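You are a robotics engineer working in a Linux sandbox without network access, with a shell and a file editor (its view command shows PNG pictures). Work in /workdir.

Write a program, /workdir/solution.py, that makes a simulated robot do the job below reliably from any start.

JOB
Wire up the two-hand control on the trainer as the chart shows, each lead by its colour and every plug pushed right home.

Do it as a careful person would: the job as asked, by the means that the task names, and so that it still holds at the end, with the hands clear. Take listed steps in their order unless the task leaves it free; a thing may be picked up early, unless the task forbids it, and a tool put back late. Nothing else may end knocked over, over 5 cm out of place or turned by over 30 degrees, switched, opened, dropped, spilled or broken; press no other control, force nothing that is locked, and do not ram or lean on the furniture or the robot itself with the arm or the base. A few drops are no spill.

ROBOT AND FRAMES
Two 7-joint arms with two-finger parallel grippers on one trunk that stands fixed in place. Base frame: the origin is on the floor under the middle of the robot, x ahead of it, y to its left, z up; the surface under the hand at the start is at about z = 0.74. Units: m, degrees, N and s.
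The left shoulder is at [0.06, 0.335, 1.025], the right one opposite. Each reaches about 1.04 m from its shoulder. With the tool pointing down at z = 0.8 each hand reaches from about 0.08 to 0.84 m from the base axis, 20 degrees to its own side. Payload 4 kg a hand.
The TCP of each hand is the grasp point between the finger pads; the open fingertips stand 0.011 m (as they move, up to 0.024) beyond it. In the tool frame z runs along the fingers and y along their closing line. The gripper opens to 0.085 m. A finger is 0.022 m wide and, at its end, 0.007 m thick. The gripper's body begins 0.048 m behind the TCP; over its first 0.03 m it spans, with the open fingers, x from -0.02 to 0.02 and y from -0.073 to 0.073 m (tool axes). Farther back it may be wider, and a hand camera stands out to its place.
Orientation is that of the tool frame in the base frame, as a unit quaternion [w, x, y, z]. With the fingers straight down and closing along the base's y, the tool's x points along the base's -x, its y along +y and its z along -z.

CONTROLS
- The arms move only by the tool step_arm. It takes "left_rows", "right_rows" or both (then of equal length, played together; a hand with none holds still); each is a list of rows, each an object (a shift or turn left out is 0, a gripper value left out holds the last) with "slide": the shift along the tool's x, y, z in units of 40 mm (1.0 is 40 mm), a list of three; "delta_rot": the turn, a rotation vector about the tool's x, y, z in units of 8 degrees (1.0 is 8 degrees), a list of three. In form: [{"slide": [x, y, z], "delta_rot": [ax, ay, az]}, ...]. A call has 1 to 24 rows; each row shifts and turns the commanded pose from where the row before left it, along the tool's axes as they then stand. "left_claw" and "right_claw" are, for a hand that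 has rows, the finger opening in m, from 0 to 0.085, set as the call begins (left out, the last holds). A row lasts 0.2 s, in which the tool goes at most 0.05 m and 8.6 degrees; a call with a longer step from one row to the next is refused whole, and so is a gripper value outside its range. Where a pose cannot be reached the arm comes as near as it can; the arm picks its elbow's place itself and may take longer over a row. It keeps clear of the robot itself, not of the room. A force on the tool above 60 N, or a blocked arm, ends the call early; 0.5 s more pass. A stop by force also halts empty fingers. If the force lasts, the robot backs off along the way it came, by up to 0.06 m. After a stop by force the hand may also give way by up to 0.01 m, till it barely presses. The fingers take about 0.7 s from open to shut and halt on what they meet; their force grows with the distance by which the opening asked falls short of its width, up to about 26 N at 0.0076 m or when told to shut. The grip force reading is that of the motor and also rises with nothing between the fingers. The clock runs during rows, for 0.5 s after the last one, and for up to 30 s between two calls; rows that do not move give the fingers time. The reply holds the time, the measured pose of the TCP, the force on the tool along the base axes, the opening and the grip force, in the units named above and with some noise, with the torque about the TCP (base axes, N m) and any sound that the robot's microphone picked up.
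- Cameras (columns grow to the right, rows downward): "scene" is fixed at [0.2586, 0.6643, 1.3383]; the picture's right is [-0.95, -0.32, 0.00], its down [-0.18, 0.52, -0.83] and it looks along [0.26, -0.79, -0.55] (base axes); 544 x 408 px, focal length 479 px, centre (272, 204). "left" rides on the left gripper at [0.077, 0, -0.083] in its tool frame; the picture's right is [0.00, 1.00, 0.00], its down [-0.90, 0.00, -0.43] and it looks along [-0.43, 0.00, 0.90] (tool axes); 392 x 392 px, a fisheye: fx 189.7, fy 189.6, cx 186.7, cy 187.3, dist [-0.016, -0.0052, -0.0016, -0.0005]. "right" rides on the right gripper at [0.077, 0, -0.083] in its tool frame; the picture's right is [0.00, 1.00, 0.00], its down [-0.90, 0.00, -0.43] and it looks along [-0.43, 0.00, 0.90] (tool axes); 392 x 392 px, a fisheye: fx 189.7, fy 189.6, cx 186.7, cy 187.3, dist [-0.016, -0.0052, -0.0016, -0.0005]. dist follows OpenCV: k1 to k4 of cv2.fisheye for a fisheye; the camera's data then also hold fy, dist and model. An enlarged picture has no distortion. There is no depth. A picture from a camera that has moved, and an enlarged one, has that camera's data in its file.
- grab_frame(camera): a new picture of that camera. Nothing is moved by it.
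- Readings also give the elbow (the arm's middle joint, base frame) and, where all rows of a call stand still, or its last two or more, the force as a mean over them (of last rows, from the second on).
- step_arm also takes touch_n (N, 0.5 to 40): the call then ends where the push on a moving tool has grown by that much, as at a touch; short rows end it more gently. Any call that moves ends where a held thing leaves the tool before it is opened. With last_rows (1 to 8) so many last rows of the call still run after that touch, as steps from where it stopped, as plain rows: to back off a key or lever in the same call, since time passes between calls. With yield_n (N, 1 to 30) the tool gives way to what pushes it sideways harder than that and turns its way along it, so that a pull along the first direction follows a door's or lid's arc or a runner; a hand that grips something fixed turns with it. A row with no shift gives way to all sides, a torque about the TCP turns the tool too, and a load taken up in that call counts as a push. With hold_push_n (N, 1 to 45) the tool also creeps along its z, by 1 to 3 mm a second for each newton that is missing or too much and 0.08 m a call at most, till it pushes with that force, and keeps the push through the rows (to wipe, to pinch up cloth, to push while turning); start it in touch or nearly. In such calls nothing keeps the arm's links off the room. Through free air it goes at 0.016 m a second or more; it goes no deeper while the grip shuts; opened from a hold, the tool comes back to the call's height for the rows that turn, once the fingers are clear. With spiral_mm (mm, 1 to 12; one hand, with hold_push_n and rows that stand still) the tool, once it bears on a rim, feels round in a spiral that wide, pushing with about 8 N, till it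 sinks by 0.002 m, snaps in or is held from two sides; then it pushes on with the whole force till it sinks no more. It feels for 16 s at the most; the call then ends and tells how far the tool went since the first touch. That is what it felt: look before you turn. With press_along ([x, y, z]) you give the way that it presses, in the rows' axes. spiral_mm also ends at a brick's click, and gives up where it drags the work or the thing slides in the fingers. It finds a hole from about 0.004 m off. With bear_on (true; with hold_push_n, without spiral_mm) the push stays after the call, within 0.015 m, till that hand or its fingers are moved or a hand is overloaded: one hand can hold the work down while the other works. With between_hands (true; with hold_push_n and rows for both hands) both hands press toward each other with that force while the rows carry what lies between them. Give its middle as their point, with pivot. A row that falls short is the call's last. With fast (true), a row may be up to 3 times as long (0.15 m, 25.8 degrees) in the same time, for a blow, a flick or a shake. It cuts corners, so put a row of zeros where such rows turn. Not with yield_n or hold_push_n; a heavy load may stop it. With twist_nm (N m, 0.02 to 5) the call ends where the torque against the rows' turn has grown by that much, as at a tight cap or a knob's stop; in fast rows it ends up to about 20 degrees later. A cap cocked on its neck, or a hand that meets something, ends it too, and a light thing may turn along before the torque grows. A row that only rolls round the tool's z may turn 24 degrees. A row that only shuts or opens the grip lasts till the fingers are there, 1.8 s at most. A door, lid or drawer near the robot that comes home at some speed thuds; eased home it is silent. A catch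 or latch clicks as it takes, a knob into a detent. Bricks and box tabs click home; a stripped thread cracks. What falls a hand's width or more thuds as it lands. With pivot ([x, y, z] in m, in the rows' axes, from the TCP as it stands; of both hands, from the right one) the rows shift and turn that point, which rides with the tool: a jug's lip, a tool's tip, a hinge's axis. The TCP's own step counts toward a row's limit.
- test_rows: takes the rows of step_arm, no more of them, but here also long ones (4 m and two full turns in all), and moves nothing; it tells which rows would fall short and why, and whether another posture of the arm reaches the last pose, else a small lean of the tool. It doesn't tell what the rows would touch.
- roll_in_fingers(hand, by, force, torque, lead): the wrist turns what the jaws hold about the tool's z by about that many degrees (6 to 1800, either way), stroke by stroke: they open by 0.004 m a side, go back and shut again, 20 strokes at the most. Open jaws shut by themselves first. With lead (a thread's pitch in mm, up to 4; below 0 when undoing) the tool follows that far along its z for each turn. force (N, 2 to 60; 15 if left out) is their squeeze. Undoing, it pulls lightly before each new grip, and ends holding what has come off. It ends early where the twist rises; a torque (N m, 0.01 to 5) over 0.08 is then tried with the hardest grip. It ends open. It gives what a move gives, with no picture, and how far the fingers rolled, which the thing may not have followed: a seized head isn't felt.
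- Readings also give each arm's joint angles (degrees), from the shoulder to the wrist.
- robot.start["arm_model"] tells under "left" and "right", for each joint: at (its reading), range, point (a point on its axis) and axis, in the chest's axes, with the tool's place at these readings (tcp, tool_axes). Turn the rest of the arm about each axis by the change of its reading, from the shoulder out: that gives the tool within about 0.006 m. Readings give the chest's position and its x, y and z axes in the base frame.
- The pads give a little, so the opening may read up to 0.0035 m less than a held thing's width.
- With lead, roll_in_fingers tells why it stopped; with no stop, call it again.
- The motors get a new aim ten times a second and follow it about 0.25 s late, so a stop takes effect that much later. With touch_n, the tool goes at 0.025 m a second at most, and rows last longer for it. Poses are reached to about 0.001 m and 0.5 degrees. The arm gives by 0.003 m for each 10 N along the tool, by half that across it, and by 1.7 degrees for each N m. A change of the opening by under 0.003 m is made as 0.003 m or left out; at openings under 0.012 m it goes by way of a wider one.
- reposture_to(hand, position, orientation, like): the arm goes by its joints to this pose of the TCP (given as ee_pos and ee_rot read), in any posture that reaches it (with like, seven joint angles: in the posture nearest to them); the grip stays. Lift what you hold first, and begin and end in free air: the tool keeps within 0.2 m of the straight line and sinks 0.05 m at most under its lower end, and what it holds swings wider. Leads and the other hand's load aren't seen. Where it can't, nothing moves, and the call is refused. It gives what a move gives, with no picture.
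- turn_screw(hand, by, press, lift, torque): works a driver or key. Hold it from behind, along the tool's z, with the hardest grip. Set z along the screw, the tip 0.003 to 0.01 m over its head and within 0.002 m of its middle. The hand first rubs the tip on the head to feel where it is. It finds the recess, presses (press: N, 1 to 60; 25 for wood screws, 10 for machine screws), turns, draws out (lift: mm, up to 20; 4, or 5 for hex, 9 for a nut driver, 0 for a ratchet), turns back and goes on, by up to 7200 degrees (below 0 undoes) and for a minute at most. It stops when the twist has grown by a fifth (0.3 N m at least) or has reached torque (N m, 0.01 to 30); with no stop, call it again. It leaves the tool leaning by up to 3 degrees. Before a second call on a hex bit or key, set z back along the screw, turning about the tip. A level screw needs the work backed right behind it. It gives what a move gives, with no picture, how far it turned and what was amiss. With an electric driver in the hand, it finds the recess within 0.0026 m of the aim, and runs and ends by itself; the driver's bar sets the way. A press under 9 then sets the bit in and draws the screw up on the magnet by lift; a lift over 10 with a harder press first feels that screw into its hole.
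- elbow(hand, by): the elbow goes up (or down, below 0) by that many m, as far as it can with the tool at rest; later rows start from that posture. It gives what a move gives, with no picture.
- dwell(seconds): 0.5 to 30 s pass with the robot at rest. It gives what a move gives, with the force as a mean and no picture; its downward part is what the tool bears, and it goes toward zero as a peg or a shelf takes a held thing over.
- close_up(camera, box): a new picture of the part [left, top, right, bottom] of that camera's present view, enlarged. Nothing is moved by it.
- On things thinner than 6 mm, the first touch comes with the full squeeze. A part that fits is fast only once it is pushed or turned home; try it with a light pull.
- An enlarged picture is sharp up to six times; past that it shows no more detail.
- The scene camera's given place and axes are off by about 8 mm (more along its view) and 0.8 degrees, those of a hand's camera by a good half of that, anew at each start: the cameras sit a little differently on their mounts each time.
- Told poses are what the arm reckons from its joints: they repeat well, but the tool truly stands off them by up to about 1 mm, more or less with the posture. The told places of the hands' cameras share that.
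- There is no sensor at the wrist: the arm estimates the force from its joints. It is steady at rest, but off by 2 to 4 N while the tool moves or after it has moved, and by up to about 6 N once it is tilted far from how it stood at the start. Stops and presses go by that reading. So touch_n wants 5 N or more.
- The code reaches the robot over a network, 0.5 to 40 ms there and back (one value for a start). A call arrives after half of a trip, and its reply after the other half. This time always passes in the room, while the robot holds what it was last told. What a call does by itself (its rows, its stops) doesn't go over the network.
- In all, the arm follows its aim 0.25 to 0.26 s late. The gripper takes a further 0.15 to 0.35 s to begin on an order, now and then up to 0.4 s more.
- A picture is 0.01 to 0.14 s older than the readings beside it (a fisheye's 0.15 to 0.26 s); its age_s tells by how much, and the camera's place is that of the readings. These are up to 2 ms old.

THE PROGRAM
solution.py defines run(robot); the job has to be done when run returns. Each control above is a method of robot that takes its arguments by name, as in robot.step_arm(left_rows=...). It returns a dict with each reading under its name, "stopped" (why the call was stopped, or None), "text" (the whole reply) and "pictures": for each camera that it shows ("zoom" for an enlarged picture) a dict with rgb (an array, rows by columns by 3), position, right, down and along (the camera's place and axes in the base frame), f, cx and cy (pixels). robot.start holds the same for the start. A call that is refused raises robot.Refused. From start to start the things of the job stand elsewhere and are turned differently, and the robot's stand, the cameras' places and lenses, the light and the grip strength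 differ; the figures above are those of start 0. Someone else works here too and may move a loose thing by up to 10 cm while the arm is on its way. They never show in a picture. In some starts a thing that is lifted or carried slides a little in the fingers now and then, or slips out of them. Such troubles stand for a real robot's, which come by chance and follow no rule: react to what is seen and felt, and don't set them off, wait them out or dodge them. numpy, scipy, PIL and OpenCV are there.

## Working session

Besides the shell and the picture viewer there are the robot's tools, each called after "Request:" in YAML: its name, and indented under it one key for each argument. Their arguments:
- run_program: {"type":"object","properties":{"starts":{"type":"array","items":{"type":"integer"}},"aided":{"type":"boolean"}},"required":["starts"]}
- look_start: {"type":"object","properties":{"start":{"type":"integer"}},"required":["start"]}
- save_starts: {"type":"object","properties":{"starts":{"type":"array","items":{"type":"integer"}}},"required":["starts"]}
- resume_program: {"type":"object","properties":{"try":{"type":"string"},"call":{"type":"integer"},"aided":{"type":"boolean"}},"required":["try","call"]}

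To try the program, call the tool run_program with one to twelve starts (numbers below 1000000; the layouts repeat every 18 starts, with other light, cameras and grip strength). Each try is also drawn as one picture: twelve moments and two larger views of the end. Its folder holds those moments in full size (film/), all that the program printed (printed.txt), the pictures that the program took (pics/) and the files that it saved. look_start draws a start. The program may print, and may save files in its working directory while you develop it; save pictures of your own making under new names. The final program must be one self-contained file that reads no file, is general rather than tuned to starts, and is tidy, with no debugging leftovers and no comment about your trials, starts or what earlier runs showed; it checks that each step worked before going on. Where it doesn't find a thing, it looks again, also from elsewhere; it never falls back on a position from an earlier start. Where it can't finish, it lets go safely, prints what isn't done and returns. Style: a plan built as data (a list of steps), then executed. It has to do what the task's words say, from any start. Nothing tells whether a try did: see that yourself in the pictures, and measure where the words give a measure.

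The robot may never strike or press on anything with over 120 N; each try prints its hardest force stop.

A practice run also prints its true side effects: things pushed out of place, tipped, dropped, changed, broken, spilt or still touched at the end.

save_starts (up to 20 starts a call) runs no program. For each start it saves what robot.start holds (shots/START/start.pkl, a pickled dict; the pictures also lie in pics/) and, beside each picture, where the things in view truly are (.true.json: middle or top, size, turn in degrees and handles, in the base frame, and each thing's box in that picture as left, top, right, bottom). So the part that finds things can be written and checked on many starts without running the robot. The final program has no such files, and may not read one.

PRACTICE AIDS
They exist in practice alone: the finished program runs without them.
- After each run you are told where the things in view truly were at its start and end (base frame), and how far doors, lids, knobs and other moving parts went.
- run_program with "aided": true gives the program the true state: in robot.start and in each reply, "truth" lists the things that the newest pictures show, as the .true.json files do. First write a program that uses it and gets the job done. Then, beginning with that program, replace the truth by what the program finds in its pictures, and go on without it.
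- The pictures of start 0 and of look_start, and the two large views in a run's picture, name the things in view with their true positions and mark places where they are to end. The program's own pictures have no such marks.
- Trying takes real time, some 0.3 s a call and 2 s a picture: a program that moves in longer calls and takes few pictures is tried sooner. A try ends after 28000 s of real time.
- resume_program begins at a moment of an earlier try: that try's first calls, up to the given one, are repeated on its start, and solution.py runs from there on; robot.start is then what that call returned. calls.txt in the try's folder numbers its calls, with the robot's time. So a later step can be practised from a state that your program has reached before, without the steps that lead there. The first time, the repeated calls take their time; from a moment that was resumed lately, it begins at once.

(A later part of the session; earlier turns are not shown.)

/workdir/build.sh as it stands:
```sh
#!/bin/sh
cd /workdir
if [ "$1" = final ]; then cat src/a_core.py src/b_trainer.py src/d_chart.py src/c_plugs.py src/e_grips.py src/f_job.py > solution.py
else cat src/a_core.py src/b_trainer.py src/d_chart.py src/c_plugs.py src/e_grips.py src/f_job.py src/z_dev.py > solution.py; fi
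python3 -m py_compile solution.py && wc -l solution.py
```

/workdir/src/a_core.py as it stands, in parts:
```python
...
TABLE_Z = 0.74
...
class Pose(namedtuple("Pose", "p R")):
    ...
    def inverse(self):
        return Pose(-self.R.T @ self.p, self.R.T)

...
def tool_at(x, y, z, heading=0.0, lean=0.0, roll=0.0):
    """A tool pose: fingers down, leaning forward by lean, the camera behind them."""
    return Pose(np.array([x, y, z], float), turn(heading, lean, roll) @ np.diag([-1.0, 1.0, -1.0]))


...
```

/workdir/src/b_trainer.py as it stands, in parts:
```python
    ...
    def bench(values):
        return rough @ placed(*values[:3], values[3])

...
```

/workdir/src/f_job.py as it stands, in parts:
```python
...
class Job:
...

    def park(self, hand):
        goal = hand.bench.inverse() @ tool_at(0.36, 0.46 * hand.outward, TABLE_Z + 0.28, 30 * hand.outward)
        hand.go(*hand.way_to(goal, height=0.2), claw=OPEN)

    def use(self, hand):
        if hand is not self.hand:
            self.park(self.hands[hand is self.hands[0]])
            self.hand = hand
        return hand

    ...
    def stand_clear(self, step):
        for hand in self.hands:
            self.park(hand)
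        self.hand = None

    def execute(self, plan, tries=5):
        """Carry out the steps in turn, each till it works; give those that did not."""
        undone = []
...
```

```bash
cd /workdir && cat src/c_plugs.py src/e_grips.py src/z_dev.py
```

```text
# ----------------------------------------------------------------------------------------
# Finding plugs
# ----------------------------------------------------------------------------------------

EDGE_BIAS = 0.45  # pixels by which an edge shows inside its true place
TINTS = {"red": (1.0, -1.33, 0.33), "yellow": (0.0, 1.0, -1.0), "blue": (-0.6, -0.4, 1.0)}


def tint(rgb, colour):
    """How strongly the pixels of a balanced picture show the colour."""
    return 1.0 - rgb.max(-1) if colour == "black" else np.maximum(rgb @ np.float32(TINTS[colour]), 0.0)


def hidden(view, rays, boxes=(), margin=0.004):
    """Which rays meet the camera's own gripper or these boxes."""
    on_tool = view.tool.inverse()
    return (rays_hit(on_tool.carry(view.camera.p), rays @ on_tool.R.T, grown(gripper_boxes(view.width), margin))
            | rays_hit(view.camera.p, rays, boxes))


def colour_map(view, colour, points, boxes):
    """From 0 to 1: whether the colour shows at a millimetre grid of points that the boxes do not hide."""
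    balanced = view.balanced()
    rgb = view.sample(balanced, points)
    rays = points[::2, ::2] - view.camera.p
    rays /= np.linalg.norm(rays, axis=-1, keepdims=True)
    seen = (rays @ view.camera.R[:, 2] > 0.55) & ~hidden(view, rays, boxes)
    seen = seen.repeat(2, 0).repeat(2, 1)[:len(points), :points.shape[1]]
    seen &= view.sample(np.ones(balanced.shape[:2], np.float32), points) > 0.99
    top = rgb.max(-1)
    table = np.maximum(cv2.dilate(cv2.blur(np.where(seen, rgb.min(-1), 0), (9, 9)), np.ones((71, 71), np.uint8)), 0.3)
    if colour == "black":
        strength = np.where(top - rgb.min(-1) < 0.16, (0.66 - top / table) / 0.22, 0)
    else:
        strength = (tint(rgb, colour) / table - 0.2) / 0.2
    return (np.clip(strength, 0, 1) * seen).astype(np.float32)


def plug_template(heading):
    """A filter that answers 1 to a plug of this heading on a millimetre grid."""
    along, across = np.moveaxis(grid([0, 0, 0], Y, X, 81, 81, 1.0) @ turn(heading), -1, 0)[:2]
    zones = [(0.72, -13, 13, 2.5, 5.5), (0.12, -24, -16, 0, 2.5), (0.22, -35, -25, 0, 2),
             (-0.70, -13, 13, 12, 16), (-0.35, 22, 33, 0, 5), (-0.35, -35, -24, 6, 10)]
    template = np.zeros(along.shape, np.float32)
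    for weight, back, front, inner, outer in zones:
        zone = (along >= back) & (along <= front) & (np.abs(across) >= inner) & (np.abs(across) <= outer)
        template += weight * zone / zone.sum()
    return template


def spot_plugs(view, colour, middle, reach, boxes):
    """Likely plugs of this colour on the table within reach of middle, as (score, pose), the best first."""
    size = 2 * round(reach / 0.001)
    points = grid([middle[0], middle[1], PLUG_HALF], Y, X, size, size, 0.001)
    strength = colour_map(view, colour, points, boxes)
    headings = np.arange(-180, 180, 10)
    patches, _ = ndimage.label(cv2.dilate((cv2.blur(strength, (9, 9)) > 0.6).astype(np.uint8), np.ones((81, 81), np.uint8)))
    spots = []
    for patch in ndimage.find_objects(patches):
        scores = np.array([cv2.filter2D(strength[patch], -1, plug_template(heading), borderType=cv2.BORDER_CONSTANT)
                           for heading in headings])
        best = scores.max(0)
        for i, j in np.argwhere((best > 0.5) & (best == ndimage.maximum_filter(best, 15))):
            spots.append((float(best[i, j]), Pose(points[patch][i, j], turn(headings[scores[:, i, j].argmax()]))))
    return distinct(spots)


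def distinct(spots):
    """Of spots that lie together, the best only."""
    kept = []
    for score, pose in sorted(spots, key=lambda spot: -spot[0]):
        if all(np.linalg.norm(pose.p - other.p) > 0.012 for _, other in kept):
            kept.append((score, pose))
    return kept


def plug_parts(edge=0.002):
    """Points on the two convex parts of a plug, its rounded body and its cone."""
    circle = np.exp(2j * np.pi * np.arange(24) / 24)
    ring = np.column_stack([np.zeros(24), circle.real, circle.imag])
    ball = np.vstack([ring * np.cos(a) + X * np.sin(a) for a in np.linspace(-np.pi / 2, np.pi / 2, 9)])
    body = [(np.array([BODY_HALF, PLUG_HALF, PLUG_HALF]) - edge) * signs + edge * ball[(ball * signs).min(1) > -1e-9]
            for signs in itertools.product((-1, 1), repeat=3)]
    return np.vstack(body), np.vstack([0.0042 * ring - BODY_HALF * X, 0.0028 * ring - (BODY_HALF + CONE) * X])


PLUG_PARTS = plug_parts()


def plug_outline(view, pose):
    """Points of the plug that make its outline in the picture, and the outline's outward normals."""
    flat = [view.project(pose.carry(part)).astype(np.float32) for part in PLUG_PARTS]
    hulls = [cv2.convexHull(pixels, returnPoints=False).ravel() for pixels in flat]
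    points, normals = [], []
    for i, count in enumerate((110, 40)):
        order = np.append(hulls[i], hulls[i][0])
        corners, sides = PLUG_PARTS[i][order], np.diff(flat[i][order], axis=0)
        lengths = np.linalg.norm(sides, axis=1) + 1e-9
        ends = np.cumsum(lengths)
        for way in (np.arange(count) + 0.5) / count * ends[-1]:
            k = np.searchsorted(ends, way)
            point = corners[k + 1] + (corners[k] - corners[k + 1]) * (ends[k] - way) / lengths[k]
            on_cord = point[0] < -BODY_HALF - CONE + 0.0005 and abs(point[1]) < 0.0024
            covered = cv2.pointPolygonTest(flat[1 - i][hulls[1 - i]], view.project(pose.carry(point)).tolist(), True) > -2
            if not on_cord and not covered:
                points.append(point)
                normals.append([sides[k, 1] / lengths[k], -sides[k, 0] / lengths[k]])
    return np.array(points), np.array(normals)


def nearest_edges(image, pixels, normals, reach):
    """Where the image falls off most along the normals, within reach of the pixels; nan where it does not."""
    steps = np.arange(-round(reach) - 3, round(reach) + 4)
    lines = (pixels[:, None] + steps[:, None] * normals[:, None]).astype(np.float32)
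    values = cv2.remap(image, lines[..., 0], lines[..., 1], cv2.INTER_LINEAR, borderMode=cv2.BORDER_REPLICATE)
    fall = -np.gradient(values, axis=1)
    peak = (fall * (1 - 0.5 * (steps / steps[-1]) ** 2))[:, 1:-1].argmax(1) + 1
    before, at, after = (fall[np.arange(len(peak)), peak + k] for k in (-1, 0, 1))
    shift = steps[peak] + np.clip((after - before) / np.maximum(2 * (2 * at - before - after), 1e-9), -0.5, 0.5)
    return pixels + normals * np.where(at > 0.012, shift + EDGE_BIAS, np.nan)[:, None]


def fit_outline(view, image, outline, guess, give, start=np.zeros(6)):
    """The pose near guess whose outline best fits the image's edges, and the share of it that does.

    outline(pose) gives the outline's points in the thing's own frame and its normals in the picture.
    give is how far the pose may differ from guess: along its x, y, z and in heading, rise and roll.
    """
    image = cv2.GaussianBlur(image, (0, 0), 1.0)
    scale = view.focal[0] / np.linalg.norm(guess.p - view.camera.p)
    values = np.divide(start, give)

    def pose(values):
        return guess @ placed(*(values * give))

    def gaps(values):
        return ((view.project(pose(values).carry(points)) - edges) * normals).sum(1) / scale

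    for reach in (0.004, 0.003, 0.002, 0.001, 0.0007):
        points, normals = outline(pose(values))
        pixels = view.project(pose(values).carry(points))
        shown = (pixels.min(1) > 4) & (pixels.max(1) < len(image) - 4)
        if shown.sum() < 12:
            return guess, 0.0
        points, normals = points[shown], normals[shown]
        edges = nearest_edges(image, pixels[shown], normals, reach * scale)
        for _ in range(3):
            gap = gaps(values)
            slope = np.nan_to_num(np.column_stack([(gaps(values + 0.01 * unit) - gap) / 0.01 for unit in np.eye(6)]))
            weight = np.nan_to_num(1 / (1 + (gap / (0.2 * reach)) ** 2)) / 0.0003 ** 2
            values = values - np.linalg.solve(slope.T * weight @ slope + np.eye(6),
                                              slope.T @ np.nan_to_num(weight * gap) + values)
    return pose(values), np.sum(np.abs(gaps(values)) < 0.0003) / max(len(points), 30)


def fit_plug(view, colour, guess, give, starts=(np.zeros(6),), held=False):
    """The plug's pose in a close picture and the share of its outline that bears it out."""
    def outline(pose):
        points, normals = plug_outline(view, pose)
        pixels = view.project(pose.carry(points))
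        free = ~hidden(view, view.rays(pixels + 2 * normals), margin=0.0003 if held else 0.002)
        if held:
            free &= points[:, 0] < -0.009
            free |= (points[:, 0] > BODY_HALF - 0.002) & (np.abs(points[:, 1]) < PLUG_HALF - 0.001)
        return points[free], normals[free]

    image = tint(view.balanced(), colour)
    best = guess, -1.0
    for start in starts:
        fit = fit_outline(view, image, outline, guess, np.array(give), start)
        if fit[1] > best[1] + 0.04:
            best = fit
        if best[1] > 0.93:
            break
    return best


def fit_socket(view, place):
    """The middle of the socket before a held plug, and the share of its collar that bears it out."""
    angles = np.radians(np.arange(-160, 161, 4))
    rim = COLLAR / 2 * (np.outer(np.sin(angles), Y) + np.outer(np.cos(angles), Z))

    def outline(pose):
        pixels = view.project(pose.carry(rim))
        along = np.gradient(pixels, axis=0)
        normals = along[:, ::-1] * [1, -1] / np.linalg.norm(along, axis=1, keepdims=True)
        normals *= np.sign(((pixels - view.project(pose.p)) * normals).sum(1, keepdims=True))
        free = ~hidden(view, view.rays(pixels + 4 * normals), margin=0.0005)
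        return rim[free], normals[free]

    give = np.array([0.0002, 0.002, 0.002, 0.1, 0.1, 0.1])
    pose, share = fit_outline(view, 1 - view.balanced().min(-1), outline, placed(0, place, SOCKET_Z), give)
    return pose.p, share


# ----------------------------------------------------------------------------------------
# Choosing a grip
# ----------------------------------------------------------------------------------------

Grip = namedtuple("Grip", "tool opening spot on_cord")


class Patch:
    """What lies on the table round a place, colour by colour, on a millimetre grid."""

    def __init__(self, view, middle, reach, boxes):
        size = 2 * round(reach / 0.001)
        self.points = grid([middle[0], middle[1], PLUG_HALF], Y, X, size, size, 0.001)
        self.maps = {colour: colour_map(view, colour, self.points, boxes) for colour in COLOURS}

    def at(self, image, points):
        """The image's values under these points."""
        cells = (np.asarray(points)[..., :2] - self.points[0, 0, :2]) / 0.001
        return ndimage.map_coordinates(image.astype(np.float32), np.moveaxis(cells, -1, 0), order=1)

    def others(self, colour):
        """Where leads of other colours lie."""
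        return np.max([self.maps[other] for other in COLOURS if other != colour], 0) > 0.5

    def clutter(self, colour, plug):
        """Where other cords and where other plugs lie."""
        along, across = np.moveaxis(plug.inverse().carry(self.points), -1, 0)[:2]
        itself = (np.abs(across) < PLUG_HALF + 0.003) & (along > -0.06) & (along < BODY_HALF + PIN + 0.002)
        pin = (np.abs(across) < 0.005) & (along > 0) & (along < BODY_HALF + PIN + 0.002)
        lying = ((self.others(colour) & ~pin) | ((self.maps[colour] > 0.5) & ~itself)).astype(np.uint8)
        lying = cv2.morphologyEx(lying, cv2.MORPH_OPEN, np.ones((3, 3), np.uint8))
        disc = cv2.getStructuringElement(cv2.MORPH_ELLIPSE, (9, 9))
        return lying, cv2.dilate(cv2.morphologyEx(lying, cv2.MORPH_OPEN, disc), np.ones((5, 5), np.uint8))

    def follow_cord(self, colour, plug):
        """Places on the plug's cord, a centimetre apart and headed toward the plug."""
        here, heading, places = plug.carry([-BODY_HALF - CONE, 0, 0]), plug.heading, []
        bends = np.arange(-30, 31, 5)
        for _ in range(8):
            ways = np.array([-turn(heading + bend)[:, 0] for bend in bends])
            lines = here + ways[:, None] * np.linspace(0.005, 0.015, 6)[:, None]
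            strength = self.at(self.maps[colour], lines).mean(1)
            if strength.max() < 0.15:
                break
            heading += np.average(bends, weights=strength ** 4)
            here = here - 0.01 * turn(heading)[:, 0]
            places.append(placed(here[0], here[1], 0.003, heading))
        return places


def gripper_points(width):
    """Points all over the gripper and its camera, in the tool frame."""
    clouds = []
    for low, high in gripper_boxes(width) + [CAMERA_BOX]:
        pitch = 0.004 if high[2] > 0 else 0.012
        axes = [np.linspace(a, b, 2 + int((b - a) / pitch)) for a, b in zip(low, high)]
        clouds.append(np.stack(np.meshgrid(*axes), -1).reshape(-1, 3))
    return np.vstack(clouds)


def grips(plug, cord, patch, colour, boxes):
    """The grips that keep clear of the boxes and of other plugs, the plainest first."""
    cords, plugs = patch.clutter(colour, plug)
    flat = placed(*plug.p[:2], PLUG_HALF, plug.heading)
    spots = [(cost, flat @ placed(along, 0, 0), False) for along, cost in ((-0.001, 0), (-0.005, 1), (0.003, 1.5), (-0.01, 6))]
    spots += [(13 + 1.5 * i, spot, True) for i, spot in enumerate(cord)]
    options = [(cost + (skew / 13) ** 2 + (lean / 8) ** 2 / 1.5 + abs(roll) / 1.3 + (slack < 0.01) * 2 + (floor > 0.002) * 1.5,
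                spot, on_cord, skew, lean, roll, slack, floor)
               for (cost, spot, on_cord), skew, lean, roll, slack, floor in itertools.product(
                   spots, (0, -10, 10, -20, 20, -30, 30), (0, 10, 20, 30, -15), (0, -12, 12), (0.016, 0.008), (0.0015, 0.0048))
               if not (on_cord and (roll or floor > 0.002))]
    clouds = {}
    for _, spot, on_cord, skew, lean, roll, slack, floor in sorted(options, key=lambda option: option[0]):
        width = 0.004 if on_cord else 2 * PLUG_HALF
        opening = round(width / np.cos(np.radians(skew)) + 0.022 * np.tan(np.radians(abs(skew))) + slack, 3)
        opening = max(opening, 0.014)
        if (opening, width) not in clouds:
            clouds[opening, width] = np.vstack([gripper_points(opening), gripper_points(width)])
        tool = tool_at(*spot.p, spot.heading + skew, lean, roll)
        sunk = (floor - on_cord * 0.001 - lean * 0.00004) - tool.carry(clouds[opening, width])[:, 2].min()
        tool = tool.shifted(tool.R[:, 2] * sunk / tool.R[2, 2])
        points = tool.carry(clouds[opening, width])
        low = points[points[:, 2] < 0.015]
        if (clearance(points, boxes) > 0.004 and patch.at(plugs, low).max() < 0.5
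                and (floor > 0.002 or patch.at(cords, low[low[:, 2] < 0.0045]).max() < 0.5)):
            yield Grip(tool, opening, spot, on_cord)




# ---- development hooks
import time as _time, pickle as _pickle
np.set_printoptions(precision=1,suppress=True,linewidth=200)
_LOG=open('log.txt','w');_V=[]
def _p(*a):
    print(f"[{_J.hand.reply['time_s'] if _J and _J.hand else 0:.0f}]",*a,file=_LOG,flush=True)
_J=None
def _fmt(p): return f"({p.p[0]*1000:.1f},{p.p[1]*1000:.1f},{p.p[2]*1000:.1f} h{p.heading:.1f} r{p.rise:.1f})"
def _wrap(cls,name,after=None,before=None):
    f=getattr(cls,name)
    def g(self,*a,**k):
        if before:before(self,*a,**k)
        r=f(self,*a,**k)
        if after:after(self,r,*a,**k)
        return r
    g.__name__=name;setattr(cls,name,g)
def _init(s,r,*a):
    global _J;_J=s
_wrap(Job,'__init__',_init)
_wrap(Job,'connect',before=lambda s,st:_p('== connect',st.colour,st.socket))
_wrap(Job,'set_aside',before=lambda s,st:_p('== aside'))
_wrap(Job,'let_go',before=lambda s:_p('!! let_go',__import__('sys').exc_info()[1]))
_wrap(Job,'find_trainer',lambda s,r,st:[_p('bench',h.side,(h.bench.p*1000),round(h.bench.heading,2),h.mount[:3]*1000,np.degrees(h.mount[3:])) for h in s.hands])
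_wrap(Job,'search',lambda s,r,*a:_p('search',a,[_fmt(p) for p in r[:3]]))
def _g(s,r,c,plug,v):
    if r is None:_p('grip NONE',s.hand.side);return
    e=Rotation.from_matrix((plug.inverse()@r.tool@UPRIGHT).R).as_euler('ZYX',degrees=True)
    _p('grip',s.hand.side,_fmt(plug),'along %.0f skew %.0f lean %.0f roll %.0f w %.0f z %.1f'%((plug.inverse()@r.spot).p[0]*1000,e[0],-e[1],e[2],r.opening*1000,r.tool.p[2]*1000),'CORD'*r.on_cord)
_wrap(Job,'choose_grip',_g)
_wrap(Job,'grasp',lambda s,r,*a:_p('held',_fmt(UPRIGHT@r),s.hand.width))
_wrap(Job,'lay_down',before=lambda s,c,h,*a:_p('lay_down',a))
_wrap(Job,'push_home',lambda s,r,w:_p('push',r,s.hand.heard,'end',_fmt(s.hand.pose@UPRIGHT)),lambda s,w:_p('start',_fmt(s.hand.pose@UPRIGHT)))
def _mv(h,r,*a,**k):
    if not r or k.get('step')==0.002 or 'spiral_mm' in k or 'heard' in h.reply['text']:
        _p('  move',h.side,k,_fmt(h.pose@UPRIGHT),'F',h.force,'w',h.width,h.reply['stopped'] or '',[l for l in h.reply['text'].splitlines() if l.startswith('heard')] or '')
_wrap(Hand,'move',_mv)
def _vw(h,v,pic):
    if pic is not h.lens:
        v.n=len(_V);_V.append(dict(pic=pic,tool=tuple(v.tool),width=v.width,side=h.side,bench=tuple(h.bench),mount=h.mount,t=h.reply['time_s'],fits=[]))
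_wrap(Hand,'_view',_vw)
_fit_plug=fit_plug
def fit_plug(view,colour,guess,give,starts=(np.zeros(6),),held=False):
    r=_fit_plug(view,colour,guess,give,starts,held)
    _V[view.n]['fits'].append((colour,tuple(guess),tuple(r[0]),r[1],held,give))
    _p('  fit v%d'%view.n,colour,'held' if held else '',_fmt((view.tool@UPRIGHT).inverse()@r[0] if held else r[0]),'%.2f'%r[1]);return r
_fit_socket=fit_socket
def fit_socket(view,place):
    r=_fit_socket(view,place);_p('  socket',(r[0]-[0,place,SOCKET_Z])*1000,'%.2f'%r[1]);return r
_run=run
def run(robot):
    t0=_time.time()
    try:_run(robot)
    finally:
        _pickle.dump(_V,open('views.pkl','wb'));print('seated',len(_J.seated),'views',len(_V),'real %.0f s'%(_time.time()-t0))
```

```bash
cd /workdir && cat src/b_trainer.py src/d_chart.py dl.py mont.py; ls runs/011_start0
```

```text
# ----------------------------------------------------------------------------------------
# Finding the trainer
# ----------------------------------------------------------------------------------------

def bench_from_keys(picture):
    """A rough bench frame from the two green keys in a picture, or None."""
    view = View(picture, placed(0, 0, TABLE_Z))
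    red, green, blue = np.moveaxis(view.balanced(), -1, 0)
    mask = (green - np.maximum(red, blue) > 0.2 * green + 0.02).astype(np.uint8)
    _, _, stats, middles = cv2.connectedComponentsWithStats(mask)
    keys = []
    for area, middle in zip(stats[1:, cv2.CC_STAT_AREA], middles[1:]):
        if view.rays(middle)[2] < -0.2:
            point = view.on_plane(middle, 2, KEY[2])
            size = np.sqrt(area) * np.linalg.norm(point - view.camera.p) / view.focal[0]
            if 0.007 < size < 0.028 and 0.25 < point[0] < 1.0 and abs(point[1]) < 0.5:
                keys.append(point)
    pairs = [(abs(np.linalg.norm(a - b) - 2 * KEY[1]), a, b) for a, b in itertools.permutations(keys, 2)
             if a[1] - b[1] > 0.22]
    error, left, right = min(pairs, key=lambda pair: pair[0], default=(1.0, None, None))
    if error > 0.02:
        return None
    axes = turn(np.degrees(np.arctan2(right[0] - left[0], left[1] - right[1])))
    return Pose((left + right) / 2 - axes @ (KEY * [1, 0, 1]) + TABLE_Z * Z, axes)


def find_collars(view):
    """The sockets' middles in a picture of the face, as {place along the face: pixel}."""
    step = 0.0004
    points = grid([0, 0, SOCKET_Z], -Y, -Z, 1200, 180, step)
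    shade = view.sample(view.balanced().min(-1), points)
    panel = cv2.morphologyEx(shade, cv2.MORPH_CLOSE, np.ones((61, 61), np.uint8))
    discs = []
    for outline in cv2.findContours((shade < 0.68 * panel).astype(np.uint8), cv2.RETR_LIST, cv2.CHAIN_APPROX_NONE)[0]:
        if len(outline) > 80:
            middle, (short, long), _ = cv2.fitEllipse(outline)
            round_enough = 0.8 * COLLAR < short * step and long * step < 1.2 * COLLAR and long < 1.12 * short
            if round_enough and abs(cv2.contourArea(outline) / (np.pi * short * long / 4) - 1) < 0.012:
                discs.append(points[0, 0] - step * (middle[0] * Y + middle[1] * Z))
    places = np.array(list(SOCKETS.values()))
    best = {}
    for a, b in itertools.combinations(discs, 2):
        for place_a, place_b in itertools.permutations(places, 2):
            scale = (a[1] - b[1]) / (place_a - place_b)
            middle = a + (b - a) * place_a / (place_a - place_b)
            if abs(scale - 1) < 0.15 and abs(middle[1]) < 0.03 and abs(a[2] - b[2]) < 0.1 * abs(a[1] - b[1]):
                expected = middle + np.outer(places, (a - b) / (place_a - place_b))
                match = {place: disc for place, spot in zip(places, expected) for disc in discs
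                         if np.linalg.norm(disc - spot) < 0.003}
                best = max(best, match, key=len)
    return {place: view.project(disc) for place, disc in best.items()} if len(best) >= 4 else {}


def fit_bench(sightings, rough):
    """The bench frame and the camera's mount that best explain the sockets seen in several pictures."""
    def bench(values):
        return rough @ placed(*values[:3], values[3])

    def misfit(values):
        errors = [(View(picture, bench(values), values[4:]).project([[0, y, SOCKET_Z] for y in collars])
                   - list(collars.values())).ravel() / 0.4 for picture, collars in sightings]
        return np.concatenate(errors + [[(bench(values).p[2] - TABLE_Z) / 0.001], values[4:7] / 0.003, values[7:] / 0.006])

    fit = least_squares(misfit, np.zeros(10), x_scale=[0.001] * 3 + [0.2] + [0.001] * 3 + [0.003] * 3, loss="soft_l1")
    return bench(fit.x), fit.x[4:], np.median(np.abs(fit.fun)) * 0.4


# ----------------------------------------------------------------------------------------
# Reading the chart
# ----------------------------------------------------------------------------------------

def read_chart(view):
    """The wiring that the chart shows, as {colour: (left socket, right socket)}, or None.

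    The chart draws each lead as a U that hangs from a row of dots, spaced as the sockets are.
    """
    points = grid([0.25, 0, 0.14], -Y, -turn(0, 54)[:, 0], 760, 400, 0.001)
    rgb = view.sample(view.balanced(), points)
    seen = ~hidden(view, points - view.camera.p, grown(TRAINER, 0.004))
    paper = np.maximum(cv2.morphologyEx(rgb.min(-1), cv2.MORPH_CLOSE, np.ones((21, 21), np.uint8)), 0.3)
    dots = []
    for colour in TINTS:
        strength = cv2.morphologyEx(cv2.GaussianBlur(tint(rgb, colour) / paper, (0, 0), 1.2), cv2.MORPH_TOPHAT,
                                    np.ones((21, 21), np.uint8))
        ink = (strength > 0.2) & seen
        strokes, count = ndimage.label(cv2.dilate(ink.astype(np.uint8), np.ones((15, 15), np.uint8)))
        if not count:
            return None
        wire = np.argwhere(ink & (strokes == np.bincount(strokes[ink]).argmax()))[:, ::-1]
        left = wire[:, 0] < (wire[:, 0].min() + wire[:, 0].max()) / 2
        if left.sum() < 50 or (~left).sum() < 50:
            return None
        dots += [(*leg[leg[:, 1] < leg[:, 1].min() + 11].mean(0), colour) for leg in (wire[left], wire[~left])]
    columns, rows, colours = zip(*sorted(dots))
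    columns, labels, places = np.array(columns), list(SOCKETS), np.array(list(SOCKETS.values()))

    def perspective(chosen):
        known = places[list(chosen)]
        a, b, c = np.linalg.lstsq(np.column_stack([known, np.ones(6), -known * columns]), columns, rcond=None)[0]
        return (a * places + b) / (c * places + 1)

    def misfit(chosen):
        return np.abs(perspective(chosen)[list(chosen)] - columns).max()

    chosen, runner_up = sorted(itertools.combinations(range(len(labels)), 6), key=misfit)[:2]
    row = np.polyfit(columns, rows, 1)
    if misfit(chosen) > min(2.5, 0.7 * misfit(runner_up)) or np.abs(np.polyval(row, columns) - rows).max() > 4:
        return None
    shade = cv2.GaussianBlur(rgb.max(-1) / paper, (0, 0), 1.5)
    shades = ndimage.map_coordinates(shade, [np.polyval(row, perspective(chosen)), perspective(chosen)], order=1)
    rest = sorted(set(range(len(labels))) - set(chosen), key=lambda i: shades[i])
    if shades[rest[1]] > 0.7 * shades[rest[2]]:
        return None
    ends = sorted([*zip(chosen, colours), (rest[0], "black"), (rest[1], "black")])
    return {colour: tuple(labels[i] for i, other in ends if other == colour) for colour in COLOURS}


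exec(open('src/a_core.py').read()+open('src/b_trainer.py').read()+open('src/c_plugs.py').read()+open('src/d_chart.py').read())
import pickle,glob,time
from mont import mont
def V(d):
    v=View(d['pic'],Pose(*d['bench']),d['mount']);v.tool=Pose(*d['tool']);v.width=d['width'];return v
def datasets():
    for f in sorted(glob.glob('runs/00[89]_*/data.pkl')):
        yield f.split('/')[1],pickle.load(open(f,'rb'))
def true_plugs(d,D,col=None):
    out=[]
    for t in d['truth']:
        if 'plug' in t['name'] and (col is None or t['name'].startswith(col)):
            hd=wrap(t['yaw']+90);u=turn(hd)[:,0];c=np.array(t['centre'])-D['true']-0.002*u
            out.append((t['name'].split()[0],placed(*c,hd)))
    return out
def rel(a,b):
    r=a.inverse()@b;return np.r_[r.p*1000,r.heading,r.rise]
np.set_printoptions(precision=1,suppress=True,linewidth=200)
def overlay(v,col,P,held=False,s=2,crop=None,txt=''):
    im=cv2.resize(np.clip(255*(v.rgb[...,::-1]/255.)**0.7,0,255).astype(np.uint8),None,fx=s,fy=s,interpolation=cv2.INTER_CUBIC)
    image=cv2.GaussianBlur(tint(v.balanced(),col),(0,0),1.0)
    pts,nr=plug_outline(v,P);e=nearest_edges(image,v.project(P.carry(pts)),nr,4)
    for q in v.project(P.carry(pts)):cv2.circle(im,tuple(np.round(((q+.5)*s-.5)*16).astype(int)),16,(0,255,0),-1,cv2.LINE_AA,4)
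    for q in e:
        if np.isfinite(q[0]):cv2.circle(im,tuple(np.round(((q+.5)*s-.5)*16).astype(int)),12,(255,0,255),-1,cv2.LINE_AA,4)
    if crop:im=im[:,crop[0]*s:crop[1]*s].copy()
    cv2.putText(im,txt,(4,14),0,0.5,(255,0,255),1)
    return im
import sys,cv2,numpy as np
def mont(files,out,cols=4,scale=1.0,label=True):
    ims=[cv2.imread(f) if isinstance(f,str) else f for f in files]
    H=max(i.shape[0] for i in ims);W=max(i.shape[1] for i in ims)
    o=[]
    for f,i in zip(files,ims):
        c=np.zeros((H,W,3),np.uint8);c[:i.shape[0],:i.shape[1]]=i
        c=cv2.resize(c,None,fx=scale,fy=scale,interpolation=cv2.INTER_CUBIC if scale>1 else cv2.INTER_AREA)
        if label and isinstance(f,str): cv2.putText(c,f.split('/')[-1][:-4],(4,14),0,0.5,(255,0,255),1)
        o.append(c)
    while len(o)%cols:o.append(o[0]*0)
    cv2.imwrite(out,np.vstack([np.hstack(o[r:r+cols]) for r in range(0,len(o),cols)]))
if __name__=='__main__':
    mont(sys.argv[4:],sys.argv[1],int(sys.argv[2]),float(sys.argv[3]))
calls.txt
film
film.png
log.txt
pics
printed.txt
solution.py
views.pkl
```

View /workdir/runs/011_start0/film.png

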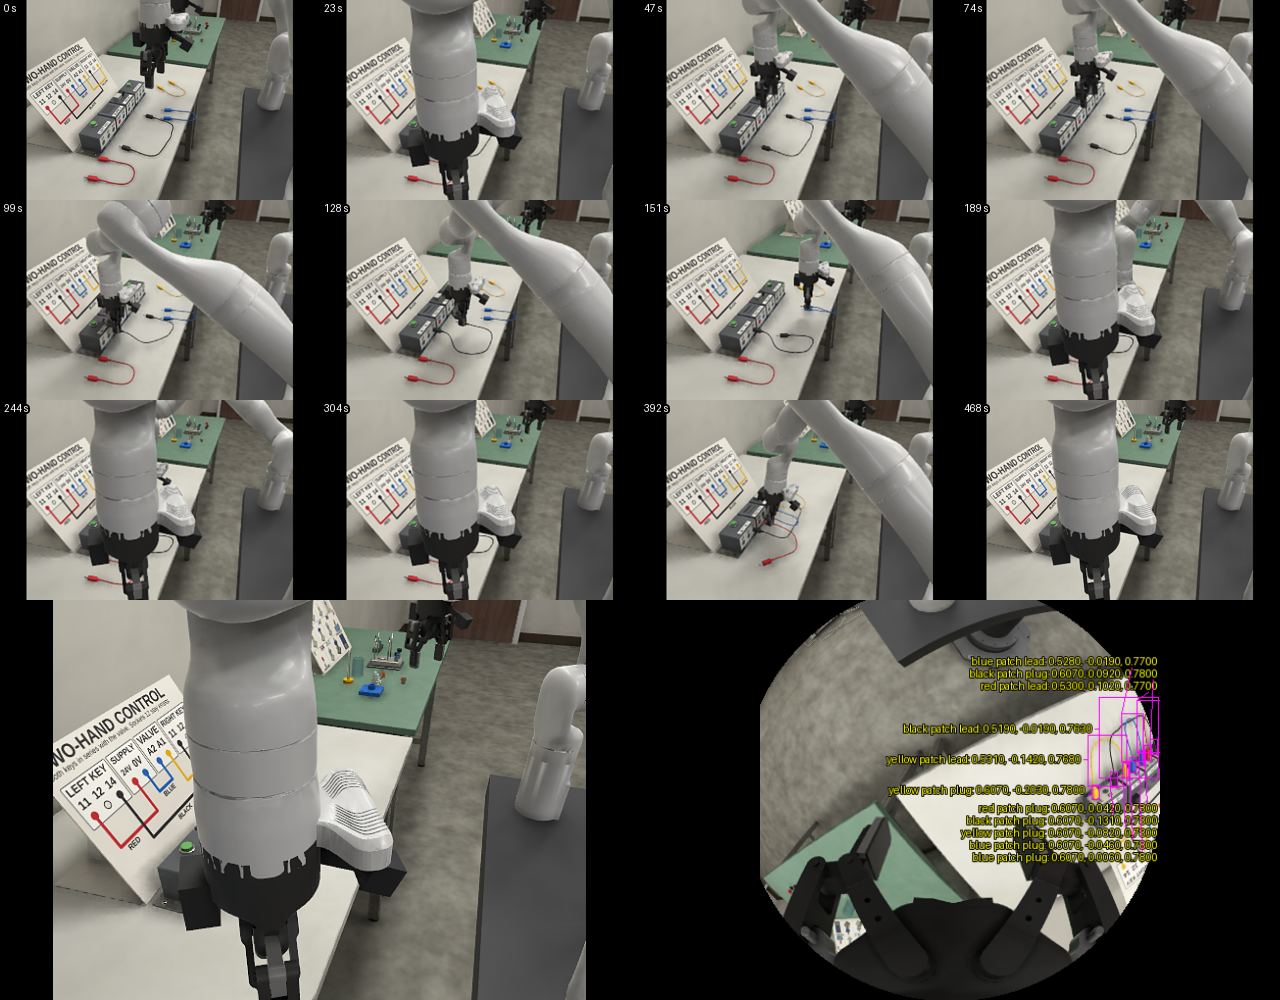

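```bash
cd /workdir && python3 - <<'E'
import re
s=open('src/e_grips.py').read()
s=s.replace("((-0.001, 0), (-0.005, 1), (0.003, 1.5), (-0.01, 6))","((-0.003, 0), (-0.006, 1), (0.003, 3), (-0.01, 6))")
open('src/e_grips.py','w').write(s)
s=open('src/f_job.py').read()
s=s.replace("""        for hand in self.hands:
            self.park(hand)
        self.hand = None
""","""        for hand in self.hands:
            self.use(hand)
        for hand in self.hands:
            self.park(hand, 0.40, 0.20)
        self.hand = None
""")
s=s.replace("""    def park(self, hand):
        goal = hand.bench.inverse() @ tool_at(0.36, 0.46 * hand.outward, TABLE_Z + 0.28, 30 * hand.outward)
""","""    def park(self, hand, ahead=0.36, out=0.46):
        goal = hand.bench.inverse() @ tool_at(ahead, out * hand.outward, TABLE_Z + 0.28, 30 * hand.outward)
""")
s=s.replace("""        for hand in self.hands:
            self.use(hand)
        for hand in self.hands:
            self.park(hand, 0.40, 0.20)
""","""        for hand in sorted(self.hands, key=lambda hand: hand is not self.hand):
            self.park(hand, 0.40, 0.20)
""")
open('src/f_job.py','w').write(s)
E
./build.sh
```

```text
1210 solution.py
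```

Request:
run_program:
  starts: [19,20,21,23]

```text
start 19: the program ran to its end; ended at 444 s after 332 calls; force stops 0; side effects: none; picture: runs/012_start19/film.png
truly, at the start (base frame, m): red patch lead middle [0.272, 0.313, 0.743]; red patch plug middle [0.317, 0.235, 0.746], turned -123.0 degrees; red patch plug middle [0.361, 0.302, 0.746], turned -123.0 degrees; black patch lead middle [0.262, 0.042, 0.742]; black patch plug middle [0.392, 0.084, 0.746], turned -118.0 degrees; black patch plug middle [0.297, -0.091, 0.746], turned -118.0 degrees; yellow patch lead middle [0.397, -0.335, 0.743]; yellow patch plug middle [0.487, -0.336, 0.746], turned -64.0 degrees; yellow patch plug middle [0.452, -0.264, 0.746], turned -65.0 degrees; blue patch lead middle [0.309, -0.132, 0.743]; blue patch plug middle [0.39, -0.128, 0.746], turned -73.0 degrees; blue patch plug middle [0.372, -0.071, 0.746], turned -73.0 degrees; left trainer key middle [0.525, 0.128, 0.822], slid to -0.0 (shut 0.0, open 0.004); right trainer key middle [0.525, -0.167, 0.822], slid to -0.0 (shut 0.0, open 0.004); wiring chart middle [0.708, -0.016, 0.873], turned -104.0 degrees
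truly, at the end (base frame, m): red patch lead middle [0.38, 0.102, 0.771]; red patch plug middle [0.457, 0.042, 0.78], turned -90.0 degrees; red patch plug middle [0.457, 0.164, 0.78], turned -90.0 degrees; black patch lead middle [0.369, -0.019, 0.763]; black patch plug middle [0.457, 0.092, 0.78], turned -90.0 degrees; black patch plug middle [0.457, -0.132, 0.78], turned -90.0 degrees; yellow patch lead middle [0.381, -0.143, 0.768]; yellow patch plug middle [0.457, -0.203, 0.78], turned -90.0 degrees; yellow patch plug middle [0.457, -0.082, 0.78], turned -90.0 degrees; blue patch lead middle [0.379, -0.029, 0.77]; blue patch plug middle [0.457, -0.046, 0.78], turned -90.0 degrees; blue patch plug middle [0.457, 0.006, 0.78], turned -90.0 degrees; right trainer key middle [0.525, -0.167, 0.822], slid to -0.0 (shut 0.0, open 0.004); left trainer key middle [0.525, 0.128, 0.822], slid to -0.0 (shut 0.0, open 0.004); wiring chart middle [0.708, -0.016, 0.873], turned -104.0 degrees
truly, parts that move: left trainer key slides from 0 (shut) to 4 (open) mm: -0 at the start, -0 to -0 on the way, -0 at the end; right trainer key slides from 0 (shut) to 4 (open) mm: -0 at the start, -0 to -0 on the way, -0 at the end
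seated 8 views 83 real 663 s

start 20: the program ran to its end; ended at 493 s after 362 calls; force stops 0; side effects: none; picture: runs/012_start20/film.png
truly, at the start (base frame, m): red patch lead middle [0.471, 0.255, 0.743]; red patch plug middle [0.56, 0.243, 0.746], turned -71.0 degrees; red patch plug middle [0.535, 0.319, 0.746], turned -71.0 degrees; black patch lead middle [0.331, 0.074, 0.743]; black patch plug middle [0.429, 0.17, 0.746], turned -92.0 degrees; black patch plug middle [0.421, -0.03, 0.747], turned -93.0 degrees; yellow patch lead middle [0.325, -0.284, 0.743]; yellow patch plug middle [0.415, -0.272, 0.746], turned -56.0 degrees; yellow patch plug middle [0.37, -0.206, 0.746], turned -56.0 degrees; blue patch lead middle [0.41, -0.048, 0.743]; blue patch plug middle [0.482, -0.094, 0.746], turned -102.0 degrees; blue patch plug middle [0.494, -0.035, 0.746], turned -103.0 degrees; right trainer key middle [0.575, -0.167, 0.822], slid to -0.0 (shut 0.0, open 0.004); left trainer key middle [0.575, 0.128, 0.822], slid to -0.0 (shut 0.0, open 0.004); wiring chart middle [0.739, 0.113, 0.873], turned -100.0 degrees
truly, at the end (base frame, m): red patch lead middle [0.43, 0.103, 0.77]; red patch plug middle [0.507, 0.042, 0.78], turned -90.0 degrees; red patch plug middle [0.507, 0.164, 0.78], turned -90.0 degrees; black patch lead middle [0.419, -0.019, 0.762]; black patch plug middle [0.507, 0.092, 0.78], turned -90.0 degrees; black patch plug middle [0.507, -0.131, 0.78], turned -90.0 degrees; yellow patch lead middle [0.431, -0.142, 0.768]; yellow patch plug middle [0.507, -0.203, 0.78], turned -90.0 degrees; yellow patch plug middle [0.507, -0.082, 0.78], turned -90.0 degrees; blue patch lead middle [0.428, -0.019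, 0.77]; blue patch plug middle [0.507, -0.046, 0.78], turned -90.0 degrees; blue patch plug middle [0.507, 0.006, 0.78], turned -90.0 degrees; right trainer key middle [0.575, -0.167, 0.822], slid to -0.0 (shut 0.0, open 0.004); left trainer key middle [0.575, 0.128, 0.822], slid to -0.0 (shut 0.0, open 0.004); wiring chart middle [0.739, 0.113, 0.873], turned -100.0 degrees
truly, parts that move: right trainer key slides from 0 (shut) to 4 (open) mm: -0 at the start, -0 to -0 on the way, -0 at the end; left trainer key slides from 0 (shut) to 4 (open) mm: -0 at the start, -0 to -0 on the way, -0 at the end
seated 8 views 89 real 728 s

start 21: the program ran to its end; ended at 922 s after 690 calls; force stops 0; side effects: none; picture: runs/012_start21/film.png
truly, at the start (base frame, m): red patch lead middle [0.449, 0.237, 0.743]; red patch plug middle [0.533, 0.204, 0.746], turned -85.0 degrees; red patch plug middle [0.526, 0.283, 0.746], turned -85.0 degrees; black patch lead middle [0.421, 0.01, 0.742]; black patch plug middle [0.55, 0.057, 0.746], turned -117.0 degrees; black patch plug middle [0.46, -0.122, 0.746], turned -117.0 degrees; yellow patch lead middle [0.564, -0.424, 0.743]; yellow patch plug middle [0.654, -0.428, 0.746], turned -66.0 degrees; yellow patch plug middle [0.622, -0.355, 0.746], turned -66.0 degrees; blue patch lead middle [0.464, -0.167, 0.743]; blue patch plug middle [0.547, -0.183, 0.746], turned -82.0 degrees; blue patch plug middle [0.538, -0.124, 0.746], turned -82.0 degrees; left trainer key middle [0.675, 0.078, 0.822], slid to -0.0 (shut 0.0, open 0.004); right trainer key middle [0.675, -0.217, 0.822], slid to -0.0 (shut 0.0, open 0.004)
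truly, at the end (base frame, m): red patch lead middle [0.53, 0.052, 0.77]; red patch plug middle [0.607, -0.008, 0.78], turned -90.0 degrees; red patch plug middle [0.607, 0.114, 0.78], turned -90.0 degrees; black patch lead middle [0.479, -0.024, 0.753]; black patch plug middle [0.607, 0.042, 0.78], turned -90.0 degrees; black patch plug middle [0.54, -0.127, 0.757], turned -98.0 degrees; yellow patch lead middle [0.532, -0.192, 0.764]; yellow patch plug middle [0.607, -0.253, 0.78], turned -90.0 degrees; yellow patch plug middle [0.607, -0.132, 0.78], turned -90.0 degrees; blue patch lead middle [0.539, -0.096, 0.771]; blue patch plug middle [0.607, -0.096, 0.78], turned -89.0 degrees; blue patch plug middle [0.606, -0.044, 0.78], turned -89.0 degrees; right trainer key middle [0.675, -0.217, 0.822], slid to -0.0 (shut 0.0, open 0.004); left trainer key middle [0.675, 0.078, 0.822], slid to -0.0 (shut 0.0, open 0.004)
truly, parts that move: left trainer key slides from 0 (shut) to 4 (open) mm: -0 at the start, -0 to -0 on the way, -0 at the end; right trainer key slides from 0 (shut) to 4 (open) mm: -0 at the start, -0 to -0 on the way, -0 at the end
connect black RIGHT KEY 11: the black plug found no good hold
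connect black RIGHT KEY 11: the black plug found no good hold
connect black RIGHT KEY 11: the left hand was stopped: stopped in row 5 (left hand): the force on the tool changed by as much as was asked; the commanded pose now lies on the row's line, as far along as the tool got
connect black RIGHT KEY 11: the right hand was stopped: stopped in row 6 (right hand): the force on the tool changed by as much as was asked; the commanded pose now lies on the row's line, as far along as the tool got
connect black RIGHT KEY 11: no loose black plug can be taken
connect black RIGHT KEY 11: no loose black plug can be taken
connect black RIGHT KEY 11: no loose black plug can be taken
connect black RIGHT KEY 11: no loose black plug can be taken
Not done: the black plug is not home in RIGHT KEY 11.
seated 7 views 169 real 1402 s

start 23: the program ran to its end; ended at 494 s after 365 calls; force stops 0; side effects: none; picture: runs/012_start23/film.png
truly, at the start (base frame, m): red patch lead middle [0.559, 0.292, 0.743]; red patch plug middle [0.646, 0.266, 0.746], turned -80.0 degrees; red patch plug middle [0.632, 0.345, 0.746], turned -80.0 degrees; black patch lead middle [0.448, 0.12, 0.743]; black patch plug middle [0.561, 0.198, 0.746], turned -102.0 degrees; black patch plug middle [0.52, 0.003, 0.746], turned -102.0 degrees; yellow patch lead middle [0.602, -0.29, 0.743]; yellow patch plug middle [0.674, -0.344, 0.746], turned -101.0 degrees; yellow patch plug middle [0.69, -0.266, 0.746], turned -101.0 degrees; blue patch lead middle [0.471, -0.147, 0.743]; blue patch plug middle [0.553, -0.126, 0.746], turned -55.0 degrees; blue patch plug middle [0.518, -0.077, 0.746], turned -55.0 degrees; left trainer key middle [0.675, 0.177, 0.822], slid to -0.0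 (shut 0.0, open 0.004); right trainer key middle [0.675, -0.118, 0.822], slid to -0.0 (shut 0.0, open 0.004)
truly, at the end (base frame, m): red patch lead middle [0.53, 0.152, 0.77]; red patch plug middle [0.607, 0.092, 0.78], turned -90.0 degrees; red patch plug middle [0.607, 0.213, 0.78], turned -90.0 degrees; black patch lead middle [0.519, 0.031, 0.762]; black patch plug middle [0.607, 0.142, 0.78], turned -90.0 degrees; black patch plug middle [0.607, -0.082, 0.78], turned -90.0 degrees; yellow patch lead middle [0.531, -0.093, 0.767]; yellow patch plug middle [0.607, -0.154, 0.78], turned -90.0 degrees; yellow patch plug middle [0.607, -0.032, 0.78], turned -90.0 degrees; blue patch lead middle [0.528, 0.03, 0.77]; blue patch plug middle [0.607, 0.004, 0.78], turned -90.0 degrees; blue patch plug middle [0.607, 0.056, 0.78], turned -90.0 degrees; left trainer key middle [0.675, 0.177, 0.822], slid to -0.0 (shut 0.0, open 0.004); right trainer key middle [0.675, -0.118, 0.822], slid to -0.0 (shut 0.0, open 0.004)
truly, parts that move: left trainer key slides from 0 (shut) to 4 (open) mm: -0 at the start, -0 to -0 on the way, -0 at the end; right trainer key slides from 0 (shut) to 4 (open) mm: -0 at the start, -0 to -0 on the way, -0 at the end
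seated 8 views 92 real 756 s
```

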